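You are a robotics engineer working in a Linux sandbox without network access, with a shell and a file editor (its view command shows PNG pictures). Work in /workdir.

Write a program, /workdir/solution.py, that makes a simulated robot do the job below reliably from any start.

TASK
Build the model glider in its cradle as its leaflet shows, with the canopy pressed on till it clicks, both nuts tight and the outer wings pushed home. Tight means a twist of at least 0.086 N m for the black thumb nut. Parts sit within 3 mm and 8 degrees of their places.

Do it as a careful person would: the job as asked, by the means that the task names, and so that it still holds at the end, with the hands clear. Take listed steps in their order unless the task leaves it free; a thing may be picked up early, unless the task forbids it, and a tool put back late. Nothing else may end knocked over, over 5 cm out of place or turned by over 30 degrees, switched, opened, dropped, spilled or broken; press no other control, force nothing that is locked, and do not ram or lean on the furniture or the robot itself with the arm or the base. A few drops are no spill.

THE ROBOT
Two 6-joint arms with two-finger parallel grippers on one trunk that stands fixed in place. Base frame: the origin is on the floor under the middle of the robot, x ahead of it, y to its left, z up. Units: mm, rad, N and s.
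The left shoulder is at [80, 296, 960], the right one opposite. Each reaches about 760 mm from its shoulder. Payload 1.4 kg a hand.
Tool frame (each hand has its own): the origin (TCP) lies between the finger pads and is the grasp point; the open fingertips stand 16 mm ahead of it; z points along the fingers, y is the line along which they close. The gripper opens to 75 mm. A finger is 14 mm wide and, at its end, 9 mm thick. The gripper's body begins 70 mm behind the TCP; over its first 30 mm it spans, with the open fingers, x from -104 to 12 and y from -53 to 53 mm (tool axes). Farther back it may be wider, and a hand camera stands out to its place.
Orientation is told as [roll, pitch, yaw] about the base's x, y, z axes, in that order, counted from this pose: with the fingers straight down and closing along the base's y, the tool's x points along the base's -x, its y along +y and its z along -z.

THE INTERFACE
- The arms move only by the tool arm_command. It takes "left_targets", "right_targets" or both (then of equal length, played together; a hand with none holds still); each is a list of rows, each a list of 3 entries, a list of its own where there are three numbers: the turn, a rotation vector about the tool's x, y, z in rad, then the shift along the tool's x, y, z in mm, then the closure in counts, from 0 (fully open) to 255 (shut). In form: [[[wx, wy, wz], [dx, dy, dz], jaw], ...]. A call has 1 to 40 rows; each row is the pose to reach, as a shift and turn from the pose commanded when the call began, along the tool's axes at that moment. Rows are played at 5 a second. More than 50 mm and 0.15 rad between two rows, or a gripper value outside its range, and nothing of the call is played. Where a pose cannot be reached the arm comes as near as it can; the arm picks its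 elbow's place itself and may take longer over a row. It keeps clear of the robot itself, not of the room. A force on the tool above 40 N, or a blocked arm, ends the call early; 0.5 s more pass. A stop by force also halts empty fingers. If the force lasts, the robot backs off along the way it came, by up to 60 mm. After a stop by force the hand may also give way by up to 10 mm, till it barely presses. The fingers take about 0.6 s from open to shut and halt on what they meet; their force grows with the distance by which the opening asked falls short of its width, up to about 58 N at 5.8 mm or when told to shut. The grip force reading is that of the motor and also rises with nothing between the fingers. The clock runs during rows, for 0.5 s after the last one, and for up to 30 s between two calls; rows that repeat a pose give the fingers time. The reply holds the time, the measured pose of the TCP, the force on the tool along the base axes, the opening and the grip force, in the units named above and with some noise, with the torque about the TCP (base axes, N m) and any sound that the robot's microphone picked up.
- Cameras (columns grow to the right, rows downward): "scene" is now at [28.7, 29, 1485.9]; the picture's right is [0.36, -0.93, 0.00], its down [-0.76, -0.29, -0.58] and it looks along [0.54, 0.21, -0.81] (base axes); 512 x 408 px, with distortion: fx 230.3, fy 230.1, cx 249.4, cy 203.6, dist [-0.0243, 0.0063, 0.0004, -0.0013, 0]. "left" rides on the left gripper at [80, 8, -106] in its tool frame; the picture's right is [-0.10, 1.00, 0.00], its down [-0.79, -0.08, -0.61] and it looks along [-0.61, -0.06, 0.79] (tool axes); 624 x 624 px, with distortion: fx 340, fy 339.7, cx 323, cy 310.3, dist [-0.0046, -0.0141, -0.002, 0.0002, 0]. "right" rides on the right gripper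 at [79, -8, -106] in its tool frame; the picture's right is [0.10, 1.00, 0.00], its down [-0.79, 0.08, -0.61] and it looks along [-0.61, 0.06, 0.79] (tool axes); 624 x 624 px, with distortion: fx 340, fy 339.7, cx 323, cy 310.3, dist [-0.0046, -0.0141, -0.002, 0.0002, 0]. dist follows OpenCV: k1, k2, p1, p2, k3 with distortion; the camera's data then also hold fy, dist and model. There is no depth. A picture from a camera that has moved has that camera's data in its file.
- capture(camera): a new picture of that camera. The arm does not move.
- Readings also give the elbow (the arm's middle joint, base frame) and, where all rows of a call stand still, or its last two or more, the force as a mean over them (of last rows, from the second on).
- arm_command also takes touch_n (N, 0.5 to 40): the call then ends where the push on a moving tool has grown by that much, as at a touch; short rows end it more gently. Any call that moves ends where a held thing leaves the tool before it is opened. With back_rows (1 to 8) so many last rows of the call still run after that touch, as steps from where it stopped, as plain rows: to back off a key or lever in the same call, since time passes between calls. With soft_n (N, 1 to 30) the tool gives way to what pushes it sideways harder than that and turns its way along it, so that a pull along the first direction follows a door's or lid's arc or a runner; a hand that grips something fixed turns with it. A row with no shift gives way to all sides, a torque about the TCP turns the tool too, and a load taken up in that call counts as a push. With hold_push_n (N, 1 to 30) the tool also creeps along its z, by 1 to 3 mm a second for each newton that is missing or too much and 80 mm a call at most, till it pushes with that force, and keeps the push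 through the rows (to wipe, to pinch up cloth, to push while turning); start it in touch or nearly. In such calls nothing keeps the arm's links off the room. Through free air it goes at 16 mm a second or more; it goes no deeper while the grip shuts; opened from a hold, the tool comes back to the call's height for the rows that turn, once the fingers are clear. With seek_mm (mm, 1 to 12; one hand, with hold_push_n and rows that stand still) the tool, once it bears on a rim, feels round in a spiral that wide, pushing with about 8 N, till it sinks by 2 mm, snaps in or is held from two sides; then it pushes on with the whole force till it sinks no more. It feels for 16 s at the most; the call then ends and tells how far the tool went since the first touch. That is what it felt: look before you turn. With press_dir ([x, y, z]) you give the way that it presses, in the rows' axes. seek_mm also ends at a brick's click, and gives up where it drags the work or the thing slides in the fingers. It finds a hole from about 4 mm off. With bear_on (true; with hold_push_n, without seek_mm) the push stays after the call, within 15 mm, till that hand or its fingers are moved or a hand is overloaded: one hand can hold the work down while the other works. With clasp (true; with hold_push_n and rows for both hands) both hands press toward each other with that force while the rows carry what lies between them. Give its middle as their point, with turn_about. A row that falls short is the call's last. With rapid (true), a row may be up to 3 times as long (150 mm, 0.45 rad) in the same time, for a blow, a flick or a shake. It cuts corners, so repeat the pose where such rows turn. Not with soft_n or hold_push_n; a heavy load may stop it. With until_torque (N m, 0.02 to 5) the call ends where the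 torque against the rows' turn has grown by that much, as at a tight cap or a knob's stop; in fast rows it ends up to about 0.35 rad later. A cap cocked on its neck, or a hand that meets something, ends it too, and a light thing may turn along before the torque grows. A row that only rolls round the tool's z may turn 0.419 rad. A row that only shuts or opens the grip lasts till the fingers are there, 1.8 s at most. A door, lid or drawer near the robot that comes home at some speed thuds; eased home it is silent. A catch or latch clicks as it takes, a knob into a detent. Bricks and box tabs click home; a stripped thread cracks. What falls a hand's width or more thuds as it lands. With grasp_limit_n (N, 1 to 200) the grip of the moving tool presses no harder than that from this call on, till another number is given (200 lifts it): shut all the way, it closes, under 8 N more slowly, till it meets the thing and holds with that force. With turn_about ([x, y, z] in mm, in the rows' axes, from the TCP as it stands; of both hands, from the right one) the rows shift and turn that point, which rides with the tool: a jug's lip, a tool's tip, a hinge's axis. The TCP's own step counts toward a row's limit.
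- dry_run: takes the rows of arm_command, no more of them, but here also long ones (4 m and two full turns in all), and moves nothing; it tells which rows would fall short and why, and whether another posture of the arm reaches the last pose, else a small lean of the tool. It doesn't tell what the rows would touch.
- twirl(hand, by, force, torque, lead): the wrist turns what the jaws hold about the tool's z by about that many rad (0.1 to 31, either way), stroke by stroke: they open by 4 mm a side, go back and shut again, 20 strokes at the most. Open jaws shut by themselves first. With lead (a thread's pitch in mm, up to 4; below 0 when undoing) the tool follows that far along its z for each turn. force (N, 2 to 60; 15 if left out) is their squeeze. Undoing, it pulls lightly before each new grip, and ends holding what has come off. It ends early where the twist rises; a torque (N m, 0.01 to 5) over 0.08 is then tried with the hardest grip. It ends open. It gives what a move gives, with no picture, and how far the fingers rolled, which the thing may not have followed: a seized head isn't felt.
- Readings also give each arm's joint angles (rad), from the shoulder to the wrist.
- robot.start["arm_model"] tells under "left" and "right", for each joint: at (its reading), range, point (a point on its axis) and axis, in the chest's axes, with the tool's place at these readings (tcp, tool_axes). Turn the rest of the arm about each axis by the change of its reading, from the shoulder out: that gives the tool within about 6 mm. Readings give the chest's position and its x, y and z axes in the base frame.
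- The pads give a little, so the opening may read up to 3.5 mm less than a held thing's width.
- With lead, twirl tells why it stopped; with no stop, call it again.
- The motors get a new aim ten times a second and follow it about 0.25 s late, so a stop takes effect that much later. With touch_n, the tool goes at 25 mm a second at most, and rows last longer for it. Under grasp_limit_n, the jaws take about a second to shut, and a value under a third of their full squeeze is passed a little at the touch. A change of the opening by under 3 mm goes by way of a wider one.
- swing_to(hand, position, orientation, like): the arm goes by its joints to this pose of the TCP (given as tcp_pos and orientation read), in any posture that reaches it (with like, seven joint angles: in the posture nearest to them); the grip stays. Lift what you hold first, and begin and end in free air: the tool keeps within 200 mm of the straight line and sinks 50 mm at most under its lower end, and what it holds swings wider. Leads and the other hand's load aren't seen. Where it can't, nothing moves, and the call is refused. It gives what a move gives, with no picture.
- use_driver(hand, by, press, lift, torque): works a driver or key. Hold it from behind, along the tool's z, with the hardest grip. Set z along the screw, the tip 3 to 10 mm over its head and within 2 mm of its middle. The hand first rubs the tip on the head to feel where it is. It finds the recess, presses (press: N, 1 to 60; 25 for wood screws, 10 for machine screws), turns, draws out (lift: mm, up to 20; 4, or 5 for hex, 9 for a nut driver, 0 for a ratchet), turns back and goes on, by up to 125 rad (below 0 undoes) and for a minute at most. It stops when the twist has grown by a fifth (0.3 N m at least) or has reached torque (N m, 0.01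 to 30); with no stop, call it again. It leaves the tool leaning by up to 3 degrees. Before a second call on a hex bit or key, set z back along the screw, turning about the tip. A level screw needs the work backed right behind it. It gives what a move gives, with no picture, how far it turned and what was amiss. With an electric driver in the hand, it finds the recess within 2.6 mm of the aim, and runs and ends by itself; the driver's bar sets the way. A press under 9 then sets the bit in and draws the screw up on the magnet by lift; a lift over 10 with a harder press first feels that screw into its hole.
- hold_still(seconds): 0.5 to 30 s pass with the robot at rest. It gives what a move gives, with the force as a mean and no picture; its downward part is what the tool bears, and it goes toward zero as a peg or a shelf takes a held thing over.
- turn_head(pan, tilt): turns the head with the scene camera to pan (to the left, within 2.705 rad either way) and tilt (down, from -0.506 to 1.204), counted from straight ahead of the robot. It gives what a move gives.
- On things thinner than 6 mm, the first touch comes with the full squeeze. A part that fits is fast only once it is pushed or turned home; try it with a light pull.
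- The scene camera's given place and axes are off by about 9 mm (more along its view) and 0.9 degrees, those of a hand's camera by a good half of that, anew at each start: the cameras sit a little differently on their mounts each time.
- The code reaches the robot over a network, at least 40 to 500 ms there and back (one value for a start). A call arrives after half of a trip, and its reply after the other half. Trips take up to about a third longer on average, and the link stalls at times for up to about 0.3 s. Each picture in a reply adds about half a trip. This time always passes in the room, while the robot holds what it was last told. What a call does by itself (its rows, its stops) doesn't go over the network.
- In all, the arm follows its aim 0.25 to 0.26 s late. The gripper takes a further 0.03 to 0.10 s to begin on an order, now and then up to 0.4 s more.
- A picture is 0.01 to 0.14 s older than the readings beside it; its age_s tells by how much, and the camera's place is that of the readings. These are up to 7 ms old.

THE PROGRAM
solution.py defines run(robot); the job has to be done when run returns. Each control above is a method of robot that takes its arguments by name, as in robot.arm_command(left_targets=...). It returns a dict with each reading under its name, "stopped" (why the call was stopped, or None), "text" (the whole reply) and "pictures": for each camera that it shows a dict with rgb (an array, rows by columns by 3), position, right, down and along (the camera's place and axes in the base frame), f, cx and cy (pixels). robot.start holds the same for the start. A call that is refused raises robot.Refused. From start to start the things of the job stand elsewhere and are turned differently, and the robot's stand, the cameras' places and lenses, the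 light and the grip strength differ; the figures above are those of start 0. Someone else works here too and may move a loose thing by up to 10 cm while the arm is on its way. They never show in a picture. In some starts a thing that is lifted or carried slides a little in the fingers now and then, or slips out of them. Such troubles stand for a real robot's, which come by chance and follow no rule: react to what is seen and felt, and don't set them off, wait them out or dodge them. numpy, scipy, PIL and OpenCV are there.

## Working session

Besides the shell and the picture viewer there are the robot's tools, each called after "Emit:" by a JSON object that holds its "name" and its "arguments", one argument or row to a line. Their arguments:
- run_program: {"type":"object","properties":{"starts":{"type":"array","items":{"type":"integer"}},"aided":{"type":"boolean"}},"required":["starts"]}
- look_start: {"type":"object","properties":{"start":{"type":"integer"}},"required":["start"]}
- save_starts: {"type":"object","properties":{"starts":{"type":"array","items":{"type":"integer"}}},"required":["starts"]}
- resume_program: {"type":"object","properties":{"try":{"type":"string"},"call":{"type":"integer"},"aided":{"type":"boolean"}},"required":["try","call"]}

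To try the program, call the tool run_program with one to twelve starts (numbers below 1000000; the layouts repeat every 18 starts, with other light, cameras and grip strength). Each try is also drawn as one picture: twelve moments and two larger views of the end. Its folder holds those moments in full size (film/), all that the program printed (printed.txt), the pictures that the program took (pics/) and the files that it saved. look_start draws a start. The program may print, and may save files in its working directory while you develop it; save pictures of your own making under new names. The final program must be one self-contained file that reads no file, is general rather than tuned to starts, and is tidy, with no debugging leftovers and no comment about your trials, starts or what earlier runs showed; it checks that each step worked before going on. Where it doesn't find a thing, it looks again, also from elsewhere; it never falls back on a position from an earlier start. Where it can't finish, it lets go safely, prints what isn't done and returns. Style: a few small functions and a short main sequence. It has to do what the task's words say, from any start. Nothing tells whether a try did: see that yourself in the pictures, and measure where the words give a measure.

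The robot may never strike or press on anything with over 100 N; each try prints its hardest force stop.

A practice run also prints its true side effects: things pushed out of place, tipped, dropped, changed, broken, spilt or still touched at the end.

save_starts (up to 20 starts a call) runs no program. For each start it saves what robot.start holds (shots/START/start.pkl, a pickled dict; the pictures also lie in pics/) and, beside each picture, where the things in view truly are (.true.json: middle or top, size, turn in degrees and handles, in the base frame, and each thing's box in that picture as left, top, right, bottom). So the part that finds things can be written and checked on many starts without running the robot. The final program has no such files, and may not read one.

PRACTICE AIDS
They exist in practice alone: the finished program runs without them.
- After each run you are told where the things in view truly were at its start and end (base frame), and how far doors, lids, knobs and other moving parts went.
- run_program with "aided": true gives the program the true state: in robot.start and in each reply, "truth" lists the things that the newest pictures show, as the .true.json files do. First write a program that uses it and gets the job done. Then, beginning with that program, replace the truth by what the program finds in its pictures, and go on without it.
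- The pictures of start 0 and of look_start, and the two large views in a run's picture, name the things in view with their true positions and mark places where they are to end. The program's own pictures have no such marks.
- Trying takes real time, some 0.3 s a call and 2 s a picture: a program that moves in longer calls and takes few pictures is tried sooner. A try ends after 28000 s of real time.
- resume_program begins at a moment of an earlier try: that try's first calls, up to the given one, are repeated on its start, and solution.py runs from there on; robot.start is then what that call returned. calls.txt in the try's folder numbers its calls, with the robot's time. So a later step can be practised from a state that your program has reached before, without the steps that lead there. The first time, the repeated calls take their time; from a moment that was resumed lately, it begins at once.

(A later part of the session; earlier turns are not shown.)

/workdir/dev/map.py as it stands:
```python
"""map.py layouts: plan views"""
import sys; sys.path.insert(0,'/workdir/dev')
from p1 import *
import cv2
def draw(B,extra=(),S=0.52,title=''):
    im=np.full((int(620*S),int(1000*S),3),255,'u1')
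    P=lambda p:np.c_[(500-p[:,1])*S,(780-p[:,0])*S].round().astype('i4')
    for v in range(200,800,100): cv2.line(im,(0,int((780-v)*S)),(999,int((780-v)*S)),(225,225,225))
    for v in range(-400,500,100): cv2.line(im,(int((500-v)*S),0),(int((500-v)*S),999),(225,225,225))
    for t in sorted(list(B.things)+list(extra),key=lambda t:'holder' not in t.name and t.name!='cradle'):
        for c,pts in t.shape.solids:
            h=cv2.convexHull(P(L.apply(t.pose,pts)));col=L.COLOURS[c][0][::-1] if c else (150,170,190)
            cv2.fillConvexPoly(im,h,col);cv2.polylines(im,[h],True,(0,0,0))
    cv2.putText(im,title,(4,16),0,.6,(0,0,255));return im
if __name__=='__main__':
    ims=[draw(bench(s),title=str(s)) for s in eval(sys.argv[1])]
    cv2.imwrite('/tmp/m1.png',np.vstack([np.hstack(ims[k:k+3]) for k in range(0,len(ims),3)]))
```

```bash
cd /workdir; cat src/60_skills.py
```

```text
# ---------------------------------------------------------------- checking by sight

def refit(bench, thing, picture, sigma, least, pivot=None):
    """Fits the thing to the picture, if that bears out at least this share of its outline. Returns the share, or else 0."""
    before = thing.pose
    support = fit([picture], thing, sigma, bench.things, pivot) * getattr(thing, 'dullness', 1)
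    show(bench, thing, [picture], before, support)  #dev
    if support < least:
        thing.put(before, thing.parent)
    return support * (support >= least)


def fit_loose(bench, part, picture, shift, turn):
    """Notes just where a loose part lies, if the picture shows it about where it was."""
    holders = [part.holder] if part.on_holder else []
    for holder in holders:
        holder.put(holder.pose, part)
    part.place, slant = part.lying, 0.3 if part.rest is part.upright else 2
    pivot = pose(part.middle, rz(heading(part.pose @ inv(part.rest))))
    found = refit(bench, part, picture, spread((shift, shift, 1.5), (slant, slant, turn)), 0.45, pivot)
    for holder in holders:
        holder.put(holder.pose, None)
    return found


def check_loose(bench, arm, part, shift, turn):
    """Notes just where a loose part lies, as this arm sees it. False if the arm had to go elsewhere to see it."""
    here = arm.joints
    for elsewhere in bench.look_around(arm, part.middle, bench.obstacles(part), 2):
        if fit_loose(bench, part, arm.picture, *((4, 4) if elsewhere else (shift, turn))):
            if elsewhere:
                bench.travel(arm, here)
            return not elsewhere
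        if bench.spot(arm.picture, part, SURE):
            raise Trouble(f'the {part.name} lies elsewhere')
    part.forget()
    raise Trouble(f'the {part.name} is not where it was')


def chain(body):
    """The body and all that it sits on, from the bottom up."""
    return chain(body.parent) + [body] if body else []


def check_body(bench, body, picture, near):
    """Notes just where the body stands, and what it sits on, as this arm sees them around a point. False if it does not show."""
    base, *parts = chain(body)
    for thing in (base, *parts):
        thing.place = thing.anchor
    seen = refit(bench, base, picture, spread(1.8, 0.3), 0.3, pose(near))
    if seen < 0.55:
        seen = refit(bench, base, picture, spread((5, 5, 3), (0.3, 0.3, 2)), max(seen + 0.15, 0.45), pose(near)) or seen
    for part in parts:
        roll = 2.5 if part is not body and body.name == 'wing centre' else 0.6
        seen = refit(bench, part, picture, spread((0.5, 0.5, 0.3), (roll, 0.15, 50 / part.shape.radius)), 0.35, part.pose)
    return seen > 0


def check_held(bench, arm, picture):
    """Notes just how the part sits in the fingers, where it may have slid, mostly downward. False if the picture should show it there and does not."""
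    part, closing = arm.load, arm.pose[:3, 1]
    level = unit(np.cross(closing, UP))
    pivot = pose(apply(arm.pose, (0, 0, 10)), np.c_[level, closing, np.cross(level, closing)])
    part.place = part.anchor
    support, likely = refit(bench, part, picture, spread((1.1, 0.5, 1.1), (1.2, 1.5, 1)), 0.45, pivot), part.place
    part.place, along = part.anchor, 2 + part.shape.radius / 30
    if support < 0.8 and refit(bench, part, picture, spread((along, 0.7, 4), (part.roll, 8, 2)), max(support + 0.1, 0.55), pivot):
        part.anchor, support = part.place, 1
    else:
        part.place = likely
    hidden = picture.shows(apply(part.pose, part.shape.skin), bench.obstacles(part)).mean() < 0.15
    picture.cover([part])
    return support > 0 or hidden


def check_seat(bench, part):
    """Looks, if need be from several sides, whether the part sits at its seat. If not, notes where it is."""
    arm, before = min(bench.arms, key=lambda arm: norm(arm.pose[:3, 3] - part.middle)), part.place
    seat = min(raised(part.seat, -THREAD * ('nut' in part.name)) @ part.turns, key=lambda seat: separation(seat, before))
    for _ in bench.look_around(arm, part.middle, [], 3):
        part.place = seat
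        check_body(bench, part.body, arm.picture, part.middle)
        seen = refit(bench, part, arm.picture, spread(0.6 + 2.5 * abs(part.way), 1.5), 0.45)
        offset = to_step(inv(seat) @ part.place)
        say('SEATED?', part.name, '%.2f' % seen, fmt(offset * (1, 1, 1, 57, 57, 57)), loud=True)  #dev
        if seen and norm(offset[:3]) < 2.2 and norm(offset[3:]) < 0.07:
            part.place = part.anchor = seat @ pose(turn=rz(offset[5]))
            return
    part.place = before
    if not refit(bench, part, arm.picture, spread(5, 6), 0.55):
        part.forget()
    elif not (part.hole is not None and norm((part.place @ part.hole - seat @ part.hole)[:2, 3]) < 3):
        part.put(part.pose, None)
        part.rest = part.pose
    raise Trouble(f'the {part.name} is not at its seat')


# ---------------------------------------------------------------- taking and placing

DOWNWARD = np.array([0.0, 0, -1])


def lift(arm):
    start = arm.pose
    for height in (8, 30):
        arm.line_to(raised(start, height), 6)
        note('lift', arm, raised(start, height))  #dev


def straddle(bench, part, arm, grip):
    """Brings the open fingers, by sight, round the part where it lies."""
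    bench.travel(arm, arm.solve(raised(part.lying @ grip.tool, 50)))
    in_view = check_loose(bench, arm, part, 4, 4)
    if hindrance(arm, part, grip, part.lying, LIFT, bench.obstacles(part)) == np.inf:
        raise Trouble(f'there is no room to take the {part.name} that way')
    part.grips = [other._replace(cost=other.cost + 0.8 * (separation(other.tool, grip.tool) < 12)) for other in part.grips]
    arm.open_to(grip.width + ROOM + 4)
    arm.poise(raised(part.pose @ grip.tool, 18), DOWNWARD, 1.5, 2)
    if in_view and not check_loose(bench, arm, part, 1.5, 1.5):
        arm.poise(raised(part.pose @ grip.tool, 18), DOWNWARD, 1.5, 2)
    arm.open_to(grip.width + ROOM)
    arm.poise(part.pose @ grip.tool, DOWNWARD, 0.7, 4)


def grasp(bench, part, arm, grip):
    """Shuts the fingers on the part where it lies."""
    straddle(bench, part, arm, grip)
    arm.open_to(0)
    note('shut %.1f' % grip.width, arm, part.pose @ grip.tool)  #dev
    if not -5 < arm.width - grip.width < 2:
        part.forget()
        raise Trouble(f'the fingers missed the {part.name}')
    off_centre = apply(inv(arm.pose), (part.pose @ grip.tool)[:3, 3])[1]
    part.origin = part.lying
    part.put(pose(-off_centre * arm.pose[:3, 1]) @ part.pose, arm)
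    arm.load, part.anchor = part, part.place


def take(bench, part, arm, grip):
    grasp(bench, part, arm, grip)
    lift(arm)
    if not check_held(bench, arm, arm.look()):
        raise Trouble(f'the {part.name} does not sit in the fingers as it should')


def outlook(bench, arm, tool, body, near):
    """The joints, for the tool somewhere above that pose, from which the camera sees the most of the body around a point."""
    points = np.vstack([apply(thing.pose, thing.shape.points[thing.shape.colour != '']) for thing in chain(body)])
    weights, picture, views = np.exp(-0.5 * (norm(points - near, axis=1) / 40) ** 2), copy(arm.picture), []
    for shift in product((0, -35, 35, -70, 70), (0, -35, 35, -70, 70), (25, 55, 85)):
        picture.camera = pose(shift) @ tool @ arm.mount
        views.append((norm(shift) / 300 - np.average(picture.shows(points), weights=weights), shift))
    for _, shift in sorted(views):
        joints = arm.solve(pose(shift) @ tool)
        if leeway(joints) > 0.04 and bench.clearance(arm, joints) > 10:
            say('outlook', shift, '%.2f' % _)  #dev
            return joints
    return arm.solve(raised(tool, 25))


def bring(bench, arm, socket):
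    """Brings the held part, by sight, to just before its socket."""
    near = socket.pose[:3, 3]
    bench.travel(arm, outlook(bench, arm, socket.tool(arm, socket.depth + 12), socket.body, near))
    check_held(bench, arm, arm.look())
    if not check_body(bench, socket.body, arm.picture, near):
        raise Trouble(f'the {socket.body.name} does not show in its place')
    bench.travel(arm, arm.solve(raised(socket.tool(arm, socket.depth + 12), 25)))
    arm.line_to(socket.tool(arm, socket.depth + 12))


def let_go(arm, body):
    if arm.load:
        arm.load.put(arm.load.pose, body)
        arm.play([arm.joints])
    arm.load = None
    arm.open_to(arm.width + 3 + ROOM)
    note('open', arm)  #dev
    lift(arm)
    arm.open_to(75)


def watch(bench, arm, socket, footing):
    """Looks at the held part and at its socket, whose base stands about at this footing. Returns how far the part has yet to go in, and how it is off to the side."""
    base = chain(socket.body)[0]
    base.place = footing
    check_held(bench, arm, arm.look())
    refit(bench, base, arm.picture, spread(0.9, 0.05), 0.5, socket.pose)
    offset = (arm.load.pose - socket.pose)[:3, 3]
    return -offset @ socket.inward, offset - socket.inward * (offset @ socket.inward)


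def insert(bench, arm, socket):
    """Feeds the held part into its socket and pushes it home. Where it sticks, it is stirred in ever wider rings,
    the widest along the camera's line of sight. False if it does not go in."""
    sideways = unit(np.cross(socket.inward, socket.pose[:3, 3] - arm.picture.eye))
    axes, footing = np.array([0.85 * sideways, 1.2 * np.cross(sideways, socket.inward)]), chain(socket.body)[0].place
    centre = socket.tool(arm, socket.depth + 7)
    arm.stir(centre, axes)
    trim, least, stalls, drift = pose((centre - arm.pose)[:3, 3]), np.inf, 0, 0
    note('trim', arm, centre)  #dev
    while stalls < 8:
        left, aside = watch(bench, arm, socket, footing)
        least, stalls = (left, 0) if left < least - 1.2 else (least, stalls + 1)
        home = left < min(2.5, socket.depth / 2)
        inside = home or left < socket.depth - 4
        say('PECK', arm.load.name, fmt(aside), 'st', stalls, 'left %.1f' % left, loud=True)  #dev
        if left < -7 or norm(aside) > (5 if inside else 8):
            break
        if home and (stalls > 1 or not socket.push or arm.clicked):
            return True
        drift = np.clip(drift * (stalls > 0) - 0.7 * aside * (left < socket.depth + 1.5), -5, 5)
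        push = np.interp(stalls, (0, 1), (4.5, socket.push)) if home else 4.5 if inside else 3.5 + 0.2 * stalls
        centre = socket.tool(arm, left - push, aside if inside else drift)
        arm.stir(trim @ centre, axes * (1.2 + 0.55 * stalls * (not home)))
        note('stir', arm, centre)  #dev
    arm.line_to(socket.tool(arm, socket.depth + 8, inside * aside), 5)
    lift(arm)
    return False


def put_in(bench, arm, socket):
    """Puts the held part into the socket."""
    for _ in range(3):
        bring(bench, arm, socket)
        if insert(bench, arm, socket):
            return
    raise Trouble(f'the {arm.load.name} does not go in')


def set_down(bench, arm, where):
    """Sets the held part down, on the table or on its holder."""
    part = arm.load
    if part.name == 'fin':
        slot = min((pose(), pose(SPARE_SLOT)), key=lambda slot: separation(part.holder.pose @ slot, where))
        part.holder.anchor = part.holder.place
        put_in(bench, arm, Socket(part.holder, slot, part.depth, DOWNWARD, 0))
    else:
        bench.travel(arm, arm.solve(raised(where @ inv(part.place), 35)))
        check_held(bench, arm, arm.look())
        arm.poise(raised(where @ inv(part.place), 3), DOWNWARD, 0.8)
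        arm.line_to(raised(where @ inv(part.place), -0.7))
    let_go(arm, None)
    if where is not part.origin:
        part.rest = part.upright if part.name == 'fin' or not part.holder else pose((0, 0, TABLE))
    check_loose(bench, arm, part, 2, 2)


def nudge(bench, part, arm, grip, goal):
    """Slides a holder a little way, by the part that stands in it."""
    shift = (goal - part.pose)[:3, 3] * (1, 1, 0)
    grasp(bench, part, arm, grip)
    part.holder.put(part.holder.pose, part)
    for tool in [pose(share * shift) @ arm.pose for share in np.linspace(0, 1, 5)[1:]]:
        arm.line_to(tool)
    part.holder.put(part.holder.pose, None)
    let_go(arm, None)
    check_loose(bench, arm, part, 2, 3)


def wrench(bench, plate, goal):
    """Turns the tailplane on its rails toward the goal, with one finger at its leading edge and one at its trailing edge."""
    _, arm, grip, end = plan_wrench(bench, plate, goal)
    say('WRENCH', arm.name, '%.1f' % _, fmt(to_step(grip.tool @ pose(turn=DOWN)) * (1, 1, 1, 57, 57, 57), 0), fmt(to_step(inv(plate.pose) @ end), 2), loud=True)  #dev
    straddle(bench, plate, arm, grip)
    start, step = plate.pose, to_step(inv(plate.pose) @ end)
    tools = [pose(turn=rz(angle)) @ grip.tool for angle in np.sign(step[5]) * np.arange(0, 1, 0.04)]
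    slack = sum(gaps(hand_at(arm, start @ tool, 75), [plate], 1)[1] > 0 for tool in tools[:15])
    arm.glide([*(start @ tool for tool in tools[1:slack]), *(start @ from_step(share * step) @ tools[slack] for share in np.linspace(0, 1, 20))])
    note('wrenched %d' % slack, arm, end @ tools[slack])  #dev
    arm.glide([end @ tool for tool in tools[slack::-1]])
    lift(arm)
    plate.place = end
    check_loose(bench, arm, plate, 5, 8)
    say('WRENCHED', fmt(to_step(inv(goal) @ plate.pose), 2), loud=True)  #dev


def twist_home(bench, plate):
    """Twists the tailplane about its stud, with the fingertips on top of it, so that it drops onto the pin."""
    def look():
        check_body(bench, plate.body, arm.look(), plate.middle)
        if not refit(bench, plate, arm.picture, spread((1, 1, 3), (9, 7, 7)), 0.45, plate.pose @ TAIL_HOLE):
            check_seat(bench, plate)
        say('TWIST', fmt(to_step(inv(plate.seat) @ plate.place) * (1, 1, 1, 57, 57, 57), 0), loud=True)  #dev

    _, arm, grip, end = plan_twist(bench, plate)
    say('TWISTPLAN', arm.name, '%.1f' % _, fmt(to_step(grip.tool @ pose(turn=DOWN)) * (1, 1, 1, 57, 57, 57), 0), '%.2f' % end, loud=True)  #dev
    bench.travel(arm, arm.solve(raised(plate.goal @ swivel(heading(plate.place)) @ grip.tool, 45)))
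    look()
    start = heading(plate.place)
    arm.open_to(grip.width + ROOM)
    arm.poise(raised(plate.goal @ swivel(start) @ grip.tool, PIN + 4), DOWNWARD, 1.5, 2)
    for angle in [start, *sorted((a for a in np.r_[-1.2:-0.2:0.2, -0.14:0.15:0.07, 0.4:1.3:0.2] if (a - start) * (a - end) < 0), reverse=start > end), end]:
        tool = raised(plate.goal @ swivel(angle) @ grip.tool, -1.5 if abs(angle) < 0.15 else 1)
        arm.stir(tool, np.eye(3)[:2] * (2.2 if abs(angle) < 0.15 else 1), 2 * DOWNWARD)
        note('twist %.2f' % angle, arm, tool)  #dev
    arm.play([arm.joints])
    lift(arm)
    arm.open_to(75)
    plate.place = plate.seat @ (raised(swivel(end), PIN / 2) if start * end > 0 else pose())
    look()


def swing(arm, arc, end):
    """Turns the open hand round a nut, to that pose of the arc."""
    start, step = np.argmin([separation(tool, arm.pose) for tool in arc]), max(1, len(arc) // 8)
    arm.glide([*(raised(arc[k], 3.5) for k in range(start, end, step if end > start else -step)), raised(arc[end], 1.5), arc[end]], 110)
    for _ in range(2):
        if separation(arm.pose, arc[end], 30) > 2:
            arm.line_to(arc[end])
    if separation(arm.pose, arc[end], 30) > 4.5:
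        raise Trouble(f'the {arm.name} hand has caught on something')


def tighten(bench, nut):
    """Turns the nut down its stud, stroke by stroke, until it has thrice withstood a good twist."""
    arm, stroke = plan_strokes(bench, nut)
    tight = raised(nut.seat, -THREAD)
    easiest = leeway(arm.solve_roughly(raised(nut.goal @ stroke, 40))).argmax()
    bench.travel(arm, arm.solve(raised(nut.goal @ stroke[easiest], 35)))
    check_body(bench, nut.body, arm.look(), nut.goal[:3, 3])
    if not refit(bench, nut, arm.picture, spread((0.7, 0.7, 4), 1), 0.35):
        nut.forget()
        raise Trouble(f'the {nut.name} is not on its stud')
    slack = min(nut.place[2, 3] - tight[2, 3], THREAD)
    say('stroke', arm.name, len(stroke), fmt(to_step(stroke[0])), 'slack %.1f' % slack, loud=True)  #dev
    arm.open_to(28)
    arm.poise(raised(nut.body.pose @ tight @ stroke[easiest], 4), DOWNWARD, 1, 2)
    turns, stops = 0, 0
    while stops < 3:
        arc = raised(nut.body.pose @ tight @ stroke, 0.5 + 0.7 * max(slack - turns, 0))
        swing(arm, arc, 0)
        arm.open_to(0)
        note('shut', arm, arc[0])  #dev
        if turns > 10 or not 14 < arm.width < 19:
            raise Trouble(f'the {nut.name} does not come tight')
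        before, path = arm.pose, raised(arc[[*range(1, len(arc)), -1]], -2)
        ran_on = arm.glide(path, 17, until_torque=0.25) if stops else arm.glide(path, until_torque=0.15)
        angle = heading(before @ inv(arm.pose))
        turns, stops = turns + angle / (2 * np.pi), 0 if ran_on else 1 if angle > 0.6 else stops + 1
        note('turned %.2f %d' % (turns, stops), arm, arc[-1])  #dev
        arm.open_to(27)
    say('turned %.2f' % turns, loud=True)  #dev
    swing(arm, raised(arc, 2), easiest)
    let_go(arm, None)
```

```bash
cd /workdir; cat src/70_main.py; cat dev/x0.py; cat dev/harness.py; cat dev/mock.py
```

```text
# ---------------------------------------------------------------- the job

def shift_to_reach(bench, part):
    """Moves the part elsewhere, if it cannot go to its seat well from where it lies."""
    plan = plan_stopover(bench, part)
    if plan: say('STOPOVER', part.name, plan.arm and plan.arm.name, '%.1f' % plan.cost, fmt(to_step(inv(part.pose) @ plan.goal if not plan.arm else plan.goal), 1), loud=True)  #dev
    if plan and not plan.arm:
        part.origin = part.lying
        for _ in range(4):
            if heading(inv(part.lying) @ plan.goal) * np.sign(heading(inv(part.origin) @ plan.goal)) > 0.08:
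                wrench(bench, part, plan.goal)
    elif plan and part.name == 'fin' and separation(plan.goal, part.pose) < 60:
        nudge(bench, part, plan.arm, plan.grip, plan.goal)
    elif plan:
        take(bench, part, plan.arm, plan.grip)
        set_down(bench, plan.arm, plan.goal)


def put_on(bench, part):
    """Takes the part and puts it on the glider."""
    def plan_way():
        return best_plan(bench.arms, part, part.lying, part.goal @ part.seatings, part.entry, bench.obstacles(part))

    plan = plan_way()
    if not plan or plan.cost > AWKWARD:
        shift_to_reach(bench, part)
        plan = plan_way()
    if not plan:
        raise Trouble(f'neither arm can bring the {part.name} to its seat')
    arm, seating = plan.arm, inv(part.goal) @ plan.goal
    say('PLAN', part.name, plan.arm.name, '%.1f' % plan.cost, fmt(to_step(plan.grip.tool @ pose(turn=DOWN)) * (1, 1, 1, 57, 57, 57), 0), 'askew %.2f' % heading(seating) if seating[2, 3] > 1 else '', loud=True)  #dev
    take(bench, part, arm, plan.grip)
    arm.clicked = False
    put_in(bench, arm, Socket(part.body, part.seat @ seating, part.depth - seating[2, 3], part.way, part.push))
    if part.name == 'canopy' and not arm.clicked:
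        part.push += 4
        raise Trouble('the canopy has not clicked')
    let_go(arm, part.body)
    part.place = part.seat @ seating


def assemble(bench, part):
    """Mounts the part, and checks that it sits."""
    if part.parent is None:
        put_on(bench, part)
    if 'nut' in part.name:
        tighten(bench, part)
    for _ in range(3):
        if part.name == 'tailplane' and part.parent and separation(part.place, part.seat, 30) > 3.2:
            twist_home(bench, part)
    check_seat(bench, part)


def free_hands(bench):
    """Puts back what a hand still holds, and takes the hands off the work."""
    for arm in bench.arms:
        if arm.width < 1.5:
            arm.lose_load()
        if arm.load:
            lift(arm)
            set_down(bench, arm, arm.load.origin)
        elif arm.jaw:
            let_go(arm, None)


def persist(step, bench, part):
    """Does a step. After a trouble, frees the hands, looks for the part if need be, and tries anew."""
    for _ in range(10):
        try:
            free_hands(bench)
            if part.place is None:
                bench.survey([part])
            return step(bench, part)
        except Trouble as trouble:
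            say('TROUBLE', part.name, trouble, loud=True)  #dev
            last = trouble
            if 'could not be found' in str(trouble):
                break
    raise last


def get_ready(bench):
    """Finds the cradle and the parts, and moves those parts that would be hard to get at later."""
    bench.find_cradle()
    for arm in bench.arms:
        arm.renew_aim()
    for arm in bench.arms:
        bench.calibrate(arm)
    bench.survey(list(bench.parts.values()))
    bench.stand_place = bench.parts['fin'].holder.pose
    snapshot(bench, 'surveyed')  #dev
    for name in ('battery', 'weight', 'canopy', 'wing nut', 'tail nut', 'pod', 'fin'):
        persist(shift_to_reach, bench, bench.parts[name])


def withdraw(bench):
    for _ in range(3):
        with suppress(Trouble):
            free_hands(bench)
            for arm in bench.arms:
                bench.travel_alone(arm, bench.parking(arm))
            return


def run(robot):
    bench = Bench(robot)
    to_do = list(bench.parts.values())
    try:
        get_ready(bench)
        while to_do:
            persist(assemble, bench, to_do[0])
            snapshot(bench, to_do[0].name)  #dev
            to_do.pop(0)
    except Trouble as trouble:
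        print(f'Stopped, as {trouble}. Not done:', ', '.join(part.name for part in to_do))
        say('STOPPED', trouble, loud=True)  #dev
    withdraw(bench)
experiment = None
# ---- development harness (appended by dev/build.py)
import pickle, traceback, time, base64
LOG, TEXT, PICS, CALLS = [], [], [], [0]; cv2.setNumThreads(1)
def fmt(v, n=1): return '[' + ' '.join('%.*f' % (n, x) for x in v) + ']'
def say(*a, loud=False):
    s = '%d ' % CALLS[0] + ' '.join(map(str, a)); TEXT.append(s)
    if loud: TEXT[-1] += ' !!'
    if 'END' in s or 'Traceback' in s: print(s)
def note(tag, arm, goal=None):
    s = ''
    if goal is not None:
        s = 'err %s rot %s' % (fmt(arm.pose[:3, 3] - goal[:3, 3]), fmt(np.degrees(Rotation.from_matrix(arm.pose[:3, :3] @ goal[:3, :3].T).as_rotvec())))
    say(tag, arm.name[0], 'z%.1f' % arm.pose[2, 3], s, 'lag', fmt((forward(arm.aim) - forward(arm.joints))[:3, 3]), 'F', fmt(arm.force, 0), 'T', fmt(arm.torque, 2), 'dj', fmt((arm.aim - arm.joints) * 1000, 0), 'w%.1f' % arm.width)
def show(bench, thing, pictures, before, support):
    p = pictures[-1]; now = thing.pose; c = thing.shape.middle
    say('FIT', thing.name, 'q%.2f' % support, 'at', fmt(now[:3, 3]), fmt(np.degrees(Rotation.from_matrix(now[:3, :3]).as_rotvec())), 'moved', fmt(apply(now, c) - apply(before, c)), fmt(np.degrees(Rotation.from_matrix(now[:3, :3] @ before[:3, :3].T).as_rotvec())))
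    scene = [t for t in bench.things if t.name != thing.name] + [thing]
    uv = [trace(p, t, scene)[1] for t in scene if t.rides_on(thing)]
    PICS.append(dict(call=p.shot['call'], at=CALLS[0], name=thing.name, uv=np.vstack(uv).astype('f4'), q=support, camera=p.camera, pose=now, before=before, joints=getattr(p, 'joints', None), free=np.packbits(p.free), scene={t.name: t.pose for t in scene}))
class Recorder:
    def __init__(s, robot): s.r, s.start, s.Refused = robot, robot.start, robot.Refused
    def __getattr__(s, name):
        def call(**kw):
            rep = getattr(s.r, name)(**kw); CALLS[0] += 1
            for p in rep.get('pictures', {}).values(): p['call'] = CALLS[0]
            LOG.append(dict(n=CALLS[0], name=name, kw=kw, rep={k: v for k, v in rep.items() if k not in ('pictures', 'arm_model')}, pics={c: {k: v for k, v in p.items() if k != 'rgb'} for c, p in rep.get('pictures', {}).items()}))
            odd = [l for l in rep['text'].split('\n') if not re.match(r'time|left_|right_|chest|head pan|taken|(left|right) joints allow|truth', l)]
            if odd or rep.get('stopped'): say('  >>', name, rep.get('stopped'), '|', ' '.join(odd)[:400])
            return rep
        return call
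def snapshot(bench, tag):
    things = {t.name: (t.place, t.parent.name if t.parent else None) for t in bench.things}
    arms = {a.name: {k: v for k, v in vars(a).items() if isinstance(v, (np.ndarray, int, float)) or k == 'sightings'} for a in bench.arms}
    pickle.dump(dict(things=things, arms=arms, call=CALLS[0]), open('state_%s.pkl' % tag.replace(' ', '_'), 'wb')); say('STATE', tag, 't=%.0f cpu=%.0f' % (time.time() - T0, time.process_time())); flush()
def restore(robot, state):
    start = robot.start
    robot.start = dict(BLANK); bench = Bench(robot); robot.start = start
    every = {t.name: t for t in [bench.cradle, *bench.arms, *bench.parts.values(), *[p.holder for p in bench.parts.values() if p.holder]]}
    for a in bench.arms:
        vars(a).update(state['arms'][a.name])
        for side, finger in a.fingers.items(): finger.place = pose((0, side * a.width / 2, 0))
    for n, (place, parent) in state['things'].items():
        every[n].place, every[n].parent = place, every.get(parent)
        if parent in ('left', 'right'): every[parent].load = every[n]
    bench.fixtures = fixtures(bench.cradle); CALLS[0] = state['call']
    return bench
BLANK = {h + k: v for h in ('left', 'right') for k, v in (('_orientation', [0, 0, 0]), ('_tcp_pos', [350, 0, 980]), ('_width', 75), ('_ft_torque', [0, 0, 0]), ('_wrist_force', [0, 0, 0]))}
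BLANK['text'] = ''
BLANK['pictures'] = {h: dict(position=[0, 0, 0], right=[1, 0, 0], down=[0, 1, 0], along=[0, 0, 1]) for h in ('left', 'right')}
main = run
def run(robot):
    global T0
    T0 = time.time(); robot = Recorder(robot)
    for p in robot.start.get('pictures', {}).values(): p['call'] = 0
    try:
        experiment(restore(robot, pickle.loads(base64.b64decode(STATE))) if STATE else Bench(robot)) if experiment else main(robot)
    except Exception:
        say(traceback.format_exc()[-900:], loud=True)
    finally:
        say('END t=%.0f cpu=%.0f' % (time.time() - T0, time.process_time()), loud=True); flush(); pickle.dump(dict(log=LOG, fits=PICS), open('log.pkl', 'wb'))
def flush(): open('notes.txt', 'w').write('\n'.join(TEXT) + '\n')
"""mock.py "layouts": runs the main sequence on a contact-free, picture-free mock robot"""
import sys,time,pickle,types,traceback; sys.path.insert(0,'/workdir/dev')
import p1,numpy as np
from scipy.spatial.transform import Rotation as R
L=p1.L;L.fmt=lambda v,n=1:'['+' '.join('%.*f'%(n,x) for x in v)+']'
OUT=[]
def say(*a,loud=False):
    if a[0] in('TROUBLE','SKIP','STOPOVER','WRENCH','TWISTPLAN') : OUT.append(' '.join(map(str,a[:5 if a[0]=='STOPOVER' else 9])))
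    if a[0]=='PLAN' and float(a[3])>6: OUT.append(' '.join(map(str,a[1:])))
    if a[0]=='stroke': OUT.append('st %s%s'%a[1:3])
L.say=say;L.fit=lambda *a,**k:1.0;L.STATE=1
def look(s):
    s.picture=copy.copy(PIC);s.picture.camera=s.pose@s.mount;return s.picture
import copy;PIC=L.Picture(pickle.load(open("/workdir/shots/0/start.pkl","rb"))["pictures"]["left"],np.eye(4));PIC.cover=lambda t:None;PIC.free[400:]=0;L.Arm.look=look

L.insert=lambda b,arm,s:(arm.stir(s.tool(arm,s.depth),np.eye(3)[:2]*5),arm.line_to(s.tool(arm,0)),True)[2];L.FRICTION*=0
_take=L.grasp
def take(b,p,a,g): b.robot.w=g.width-1;_take(b,p,a,g);b.robot.w=16.5
L.grasp=take
class Fake:
    def __init__(s,B): s.B=B;s.cmd={a.name:a.shoulder@L.forward(a.joints) for a in B.arms};s.w=16.5;s.rows=s.calls=s.turn=0
    def arm_command(s,rapid=False,until_torque=None,**k):
        (key,rows),=k.items();h=key.split('_')[0];arm=s.B.arms[h=='right'];T0=prev=s.cmd[h];s.calls+=1;s.rows+=len(rows);stop=None
        for w,d,j in rows:
            T=T0@L.from_step(np.r_[d,w]);st=L.to_step(L.inv(prev)@T);f=3 if rapid else 1
            assert np.linalg.norm(st[:3])<50*f and np.linalg.norm(st[3:])<.15*f,'row too long'
            if L.leeway(L.inverse(L.inv(arm.shoulder)@T))<0: OUT.append('LIMIT')
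            prev=T
            if until_torque:
                s.turn+=1
                if s.turn%60>56: stop='torque grew';break
        s.cmd[h]=T
        return {'text':'','stopped':stop,h+'_tcp_pos':T[:3,3],h+'_orientation':R.from_matrix(T[:3,:3]@L.DOWN).as_euler('xyz'),h+'_width':s.w if j==255 else 75*(1-j/255),h+'_wrist_force':[0]*3,h+'_ft_torque':[0]*3}
L.Arm.clicked=property(lambda s:True,lambda s,v:None);L.Arm.renew_aim=lambda s:None;Fake.Refused=KeyError;L.print=lambda *a:OUT.append(' '.join(a))
_stir=L.Arm.stir
_B=L.Bench
for s in eval(sys.argv[1]):
    L.Bench=_B;B=p1.bench(s);B.robot=F=Fake(B);OUT.clear();t0=time.time();L.Bench=lambda r:B
    for a in B.arms: a.robot=F
    B.find_cradle=lambda:0;B.calibrate=lambda a:0;B.survey=lambda w:len(w)>1 or (_ for _ in ()).throw(L.Trouble('survey'))
    try: L.run(F)
    except Exception: OUT.append(traceback.format_exc()[-600:])
    print(s,'%.0fs %d calls'%(time.time()-t0,F.calls),' | '.join(OUT),flush=True)
```

```bash
cd /workdir; cat dev/p1.py | head -60; cat src/10_geometry.py | sed -n 1,151p
```

```text
import sys,time,pickle; sys.path.insert(0,'/workdir/dev')
import lib,truth,numpy as np,types
L=lib.load(99);CR=pickle.load(open('/workdir/dev/cr.pkl','rb'))
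MAP={'fuselage':'fuselage','battery':'battery','weight':'weight','canopy':'canopy','tailplane':'tailplane','wing centre':'centre','wing nut':'nut','tail nut':'nut2','fin':'fin','pod':'pod','green wing':'green','red wing':'red'}
def bench(s):
    B=L.Bench(types.SimpleNamespace(start=pickle.load(open(f'/workdir/shots/{s}/start.pkl','rb'))));T=truth.layout(s)
    c=CR[s][:2,3];B.cradle.place=B.cradle.anchor=L.pose([round((c[0]-6)/50)*50+4,round((c[1]+65)/50)*50-65,740]);B.fixtures=L.fixtures(B.cradle)
    for k,v in MAP.items():
        p=B.parts[k];p.place=T[v].copy();p.place[2,3]=p.rest[2,3]
        if p.holder: p.holder.place=p.place
    B.stand_place=B.parts['fin'].holder.pose
    return B
def desc(P,part):
    if not P: return 'NONE'
    T=P.goal@P.grip.tool;G=P.grip.tool;lean=np.arcsin(abs(G[2,1]))
    return '%s%.1f t%.0f'%(P.arm.name[0],P.cost,np.degrees(np.arcsin(-G[2,0]/np.cos(lean))))+(' @%.0f l%.0f'%(L.apply(G,[0,0,11])[1],np.degrees(lean))+' y%.0f'%np.degrees(L.heading(P.goal)) if part.name in('tailplane','wing centre') else '')
if __name__=='__main__':
  for s in eval(sys.argv[1]):
    B=bench(s);o=[];t0=time.time()
    for k,p in B.parts.items():
        P=L.plan_stopover(B,p)
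        if P: o.append('*%s>(%d,%d,%d) %s'%(k[:6],*P.goal[:2,3],np.degrees(L.heading(P.goal)),desc(P,p)));p.place=P.goal
    t1=time.time()
    for k,p in B.parts.items():
        P=L.best_plan(B.arms,p,p.pose,p.goal@p.seatings,p.entry,B.obstacles(p))
        if not P or P.cost>3.2 or k in('tailplane','wing centre'): o.append(k[:6]+':'+desc(P,p))
        if k=='tailplane' and P and P.goal[2,3]>p.goal[2,3]+1:
            p.put(P.goal,p.body);a,t=L.plan_twist(B,p);o[-1]+=' tw%s t%.0f y%.0f'%(a.name[0],np.degrees(np.arcsin(-t[2,0])),np.degrees(L.heading(t[:3,:3]@L.DOWN)))
        p.put(p.goal,p.body)
    print(s,'%.0f+%.0fs'%(t1-t0,time.time()-t1),' | '.join(o),flush=True)
def state(run,tag):
    """a bench as a dev run saved it"""
    st=pickle.load(open('/workdir/runs/%s/state_%s.pkl'%(run.replace('_','_start'),tag),'rb'));B=bench(0)
    every={t.name:t for t in [B.cradle,*B.arms,*B.parts.values(),*[p.holder for p in B.parts.values() if p.holder]]}
    for a in B.arms: vars(a).update(st['arms'][a.name])
    for p in B.parts.values(): p.forget()
    for n,(place,parent) in st['things'].items(): every[n].place=every[n].anchor=place;every[n].parent=every.get(parent)
    B.fixtures=L.fixtures(B.cradle);return B
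# ---------------------------------------------------------------- geometry

def rx(a):
    return np.array([[1, 0, 0], [0, np.cos(a), -np.sin(a)], [0, np.sin(a), np.cos(a)]])


def ry(a):
    return np.array([[np.cos(a), 0, np.sin(a)], [0, 1, 0], [-np.sin(a), 0, np.cos(a)]])


def rz(a):
    return np.array([[np.cos(a), -np.sin(a), 0], [np.sin(a), np.cos(a), 0], [0, 0, 1]])


def pose(position=(0, 0, 0), turn=np.eye(3)):
    matrix = np.eye(4)
    matrix[:3, :3], matrix[:3, 3] = turn, position
    return matrix


def inv(matrix):
    return pose(-matrix[:3, :3].T @ matrix[:3, 3], matrix[:3, :3].T)


def apply(matrix, points):
    return np.asarray(points, float) @ matrix[:3, :3].T + matrix[:3, 3]


def from_step(step):
    """The pose that a shift and a rotation vector stand for."""
    return pose(step[:3], Rotation.from_rotvec(step[3:6]).as_matrix())


def to_step(matrix):
    return np.r_[matrix[:3, 3], Rotation.from_matrix(matrix[:3, :3]).as_rotvec()]


def heading(matrix):
    return np.arctan2(matrix[1, 0] - matrix[0, 1], matrix[0, 0] + matrix[1, 1])


def raised(matrix, height):
    return pose((0, 0, height)) @ matrix


def unit(vectors):
    return vectors / (norm(vectors, axis=-1, keepdims=True) + 1e-9)


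def spread(shift, turn):
    """Standard deviations of a pose, from mm and degrees."""
    return np.r_[np.ones(3) * shift, np.ones(3) * np.radians(turn)]


class Shape:
    """Convex solids (colour, corners) and flat marks (colour, outline, normal), sampled along their edges and faces.
    A solid without a colour is known only roughly: it hides and hinders, but its edges are not looked for."""

    def __init__(self, solids, marks=()):
        self.solids, self.marks = solids, marks
        self.corners = np.vstack([item[1] for item in (*solids, *marks)])
        self.low, self.high = self.corners.min(0), self.corners.max(0)
        self.middle = (self.low + self.high) / 2
        self.radius = norm(self.corners - self.middle, axis=1).max()
        hulls = [ConvexHull(corners) for _, corners in solids]
        planes = [np.unique(hull.equations.round(4), axis=0) for hull in hulls]
        self.planes, self.first = np.vstack(planes), np.cumsum([0] + [len(p) for p in planes[:-1]])
        self.sample_edges(hulls)
        self.sample_faces(hulls)
        self.probes = np.vstack([self.corners, self.points[::max(2, len(self.points) // 350)], self.skin[:200]])

    def sample_edges(self, hulls):
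        edges, base = [], 0
        for (colour, corners), hull in zip(self.solids, hulls):
            for i, k in np.argwhere(hull.neighbors > np.arange(len(hull.neighbors))[:, None]):
                one, other = hull.equations[[i, hull.neighbors[i, k]], :3]
                if one @ other < 0.9999:
                    edges.append((*(base + np.delete(hull.simplices[i], k)), one, other, one + other, one @ other < 0.6, colour))
            base += len(corners)
        for colour, corners, normal in self.marks:
            for k, corner in enumerate(corners):
                inward = corners.mean(0) - corner
                edges.append((base + k, base + (k + 1) % len(corners), normal, normal, inward, True, colour))
            base += len(corners)
        start, end, *traits = map(np.array, zip(*edges))
        length = norm(self.corners[end] - self.corners[start], axis=1)
        count = np.maximum(1, np.round(length / np.clip(self.radius / 30, 0.7, 2))).astype(int)
        self.start, self.end, self.length = (np.repeat(v, count) for v in (start, end, length / count))
        self.normal1, self.normal2, self.outward, self.sharp, self.colour = (np.repeat(v, count, axis=0) for v in traits)
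        self.share = np.concatenate([(np.arange(n) + 0.5) / n for n in count])[:, None]
        self.points = self.corners[self.start] * (1 - self.share) + self.corners[self.end] * self.share
        self.along = unit(self.corners[self.end] - self.corners[self.start])

    def sample_faces(self, hulls, count=500):
        random = np.random.default_rng(0)
        faces = np.vstack([hull.points[hull.simplices] for hull in hulls])
        area = norm(np.cross(faces[:, 1] - faces[:, 0], faces[:, 2] - faces[:, 0]), axis=1)
        chosen = random.choice(len(faces), count, p=area / area.sum())
        self.skin = np.einsum('nk,nkd->nd', random.dirichlet((1, 1, 1), count), faces[chosen])
        self.skin_normal = np.vstack([hull.equations[:, :3] for hull in hulls])[chosen]
        self.skin_colour = np.repeat([colour for colour, _ in self.solids], [len(h.simplices) for h in hulls])[chosen]

    def distance(self, points):
        """A lower bound of each point's distance from the solids, negative inside."""
        return np.maximum.reduceat(points @ self.planes[:, :3].T + self.planes[:, 3], self.first, axis=1).min(1)

    def gap(self, points, most):
        """How near the points come to the solids, if nearer than the most."""
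        near = points[((points > self.low - most) & (points < self.high + most)).all(1)]
        return min(self.distance(near).min(), most) if len(near) else most

    def hides(self, points, eye, grow):
        """Which points the solids, grown by so much, hide from the eye."""
        ray = eye - points
        nearest = np.clip(((self.middle - points) * ray).sum(1) / (ray * ray).sum(1), 0, 1)
        near = norm(points + nearest[:, None] * ray - self.middle, axis=1) < self.radius + 3
        room = grow - points[near] @ self.planes[:, :3].T - self.planes[:, 3]
        rate = ray[near] @ self.planes[:, :3].T + 1e-9
        enter = np.maximum.reduceat(np.where(rate < 0, room / rate, 0), self.first, axis=1)
        leave = np.minimum.reduceat(np.where(rate > 0, room / rate, 1), self.first, axis=1)
        near[near] = (np.maximum(enter, 0) < leave).any(1)
        return near

    def outline(self, eye):
        """The edge samples that show from the eye, and which of them lie on the silhouette."""
        one, other = (((eye - self.points) * normal).sum(1) for normal in (self.normal1, self.normal2))
        shown = np.flatnonzero(np.where(self.sharp, np.maximum(one, other) > 0, one * other < 0) & (self.colour != ''))
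        shown = shown[~self.hides(self.points[shown], eye, -0.15)]
        return shown, (one * other < 0)[shown]


class Thing:
    """A rigid body. Its place is given in its parent's frame, or in the base frame if it has none.
    Its anchor is the place that each new look at it starts from."""

    def __init__(self, name, shape, place=None, parent=None):
        self.name, self.shape, self.place, self.parent, self.anchor = name, shape, place, parent, place

    @property
    def pose(self):
        return self.parent.pose @ self.place if self.parent else self.place

    @property
    def middle(self):
        return apply(self.pose, self.shape.middle)

    def put(self, where, parent):
        self.parent, self.place = parent, from_step(to_step(inv(parent.pose) @ where if parent else where))

    def rides_on(self, other):
        return self is other or (self.parent is not None and self.parent.rides_on(other))
```

```bash
cd /workdir; export OMP_NUM_THREADS=1; cat dev/ed.py; cat dev/sum.sh; python3 dev/map.py "[0,6,1,2,3,4,5,7,8]"; ls /tmp/*.png
```

```text
def sub(f,a,b,n=1):
    f='/workdir/'+f;t=open(f).read(); assert a in t,(f,a); open(f,'w').write(t.replace(a,b,n))
def fn(f,name,new):
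    """replace a top-level function, or a method if the new text is indented"""
    import re
    f='/workdir/'+f;t=open(f).read();ind='    ' if new.startswith('    ') else ''
    m=re.search(r'^%sdef %s\(.*?(?=\n+%s\S|\n+\S|\Z)'%(ind,name,ind),t,re.S|re.M);assert m,name
    open(f,'w').write(t[:m.start()]+new.rstrip('\n')+t[m.end():]+('' if t[m.end():] else '\n'))
#!/bin/bash
# summary of a run's notes
for d in "$@"; do echo "=== $d"; grep -E '!!|heard' runs/${d/_/_start}/notes.txt | grep -v STATE | sed 's/ !!//; s/   >> arm_command None |//' | python3 -c "
import sys,re
out=[];pk=None
for l in sys.stdin:
    l=l.strip()[:130]
    m=re.match(r'(\d+) PECK .*left (\S+)',l)
    if m:
        if pk is None: out.append(m[1]+' pecks'); pk=1
        out[-1]+=' '+m[2]; continue
    pk=None
    m=re.match(r'(\d+) SEATED\? .*? (\d\.\d\d) \[(.*)\]',l)
    if m:
        v=list(map(float,m[3].split())); l='%s seat q%s '%(m[1],m[2])+('[%s]'%m[3] if max(map(abs,v))>1.0 else '')
    out.append(l)
print(' | '.join(out))
"; done
/tmp/m1.png
/tmp/m2.png
/tmp/m3.png
/tmp/m4.png
```

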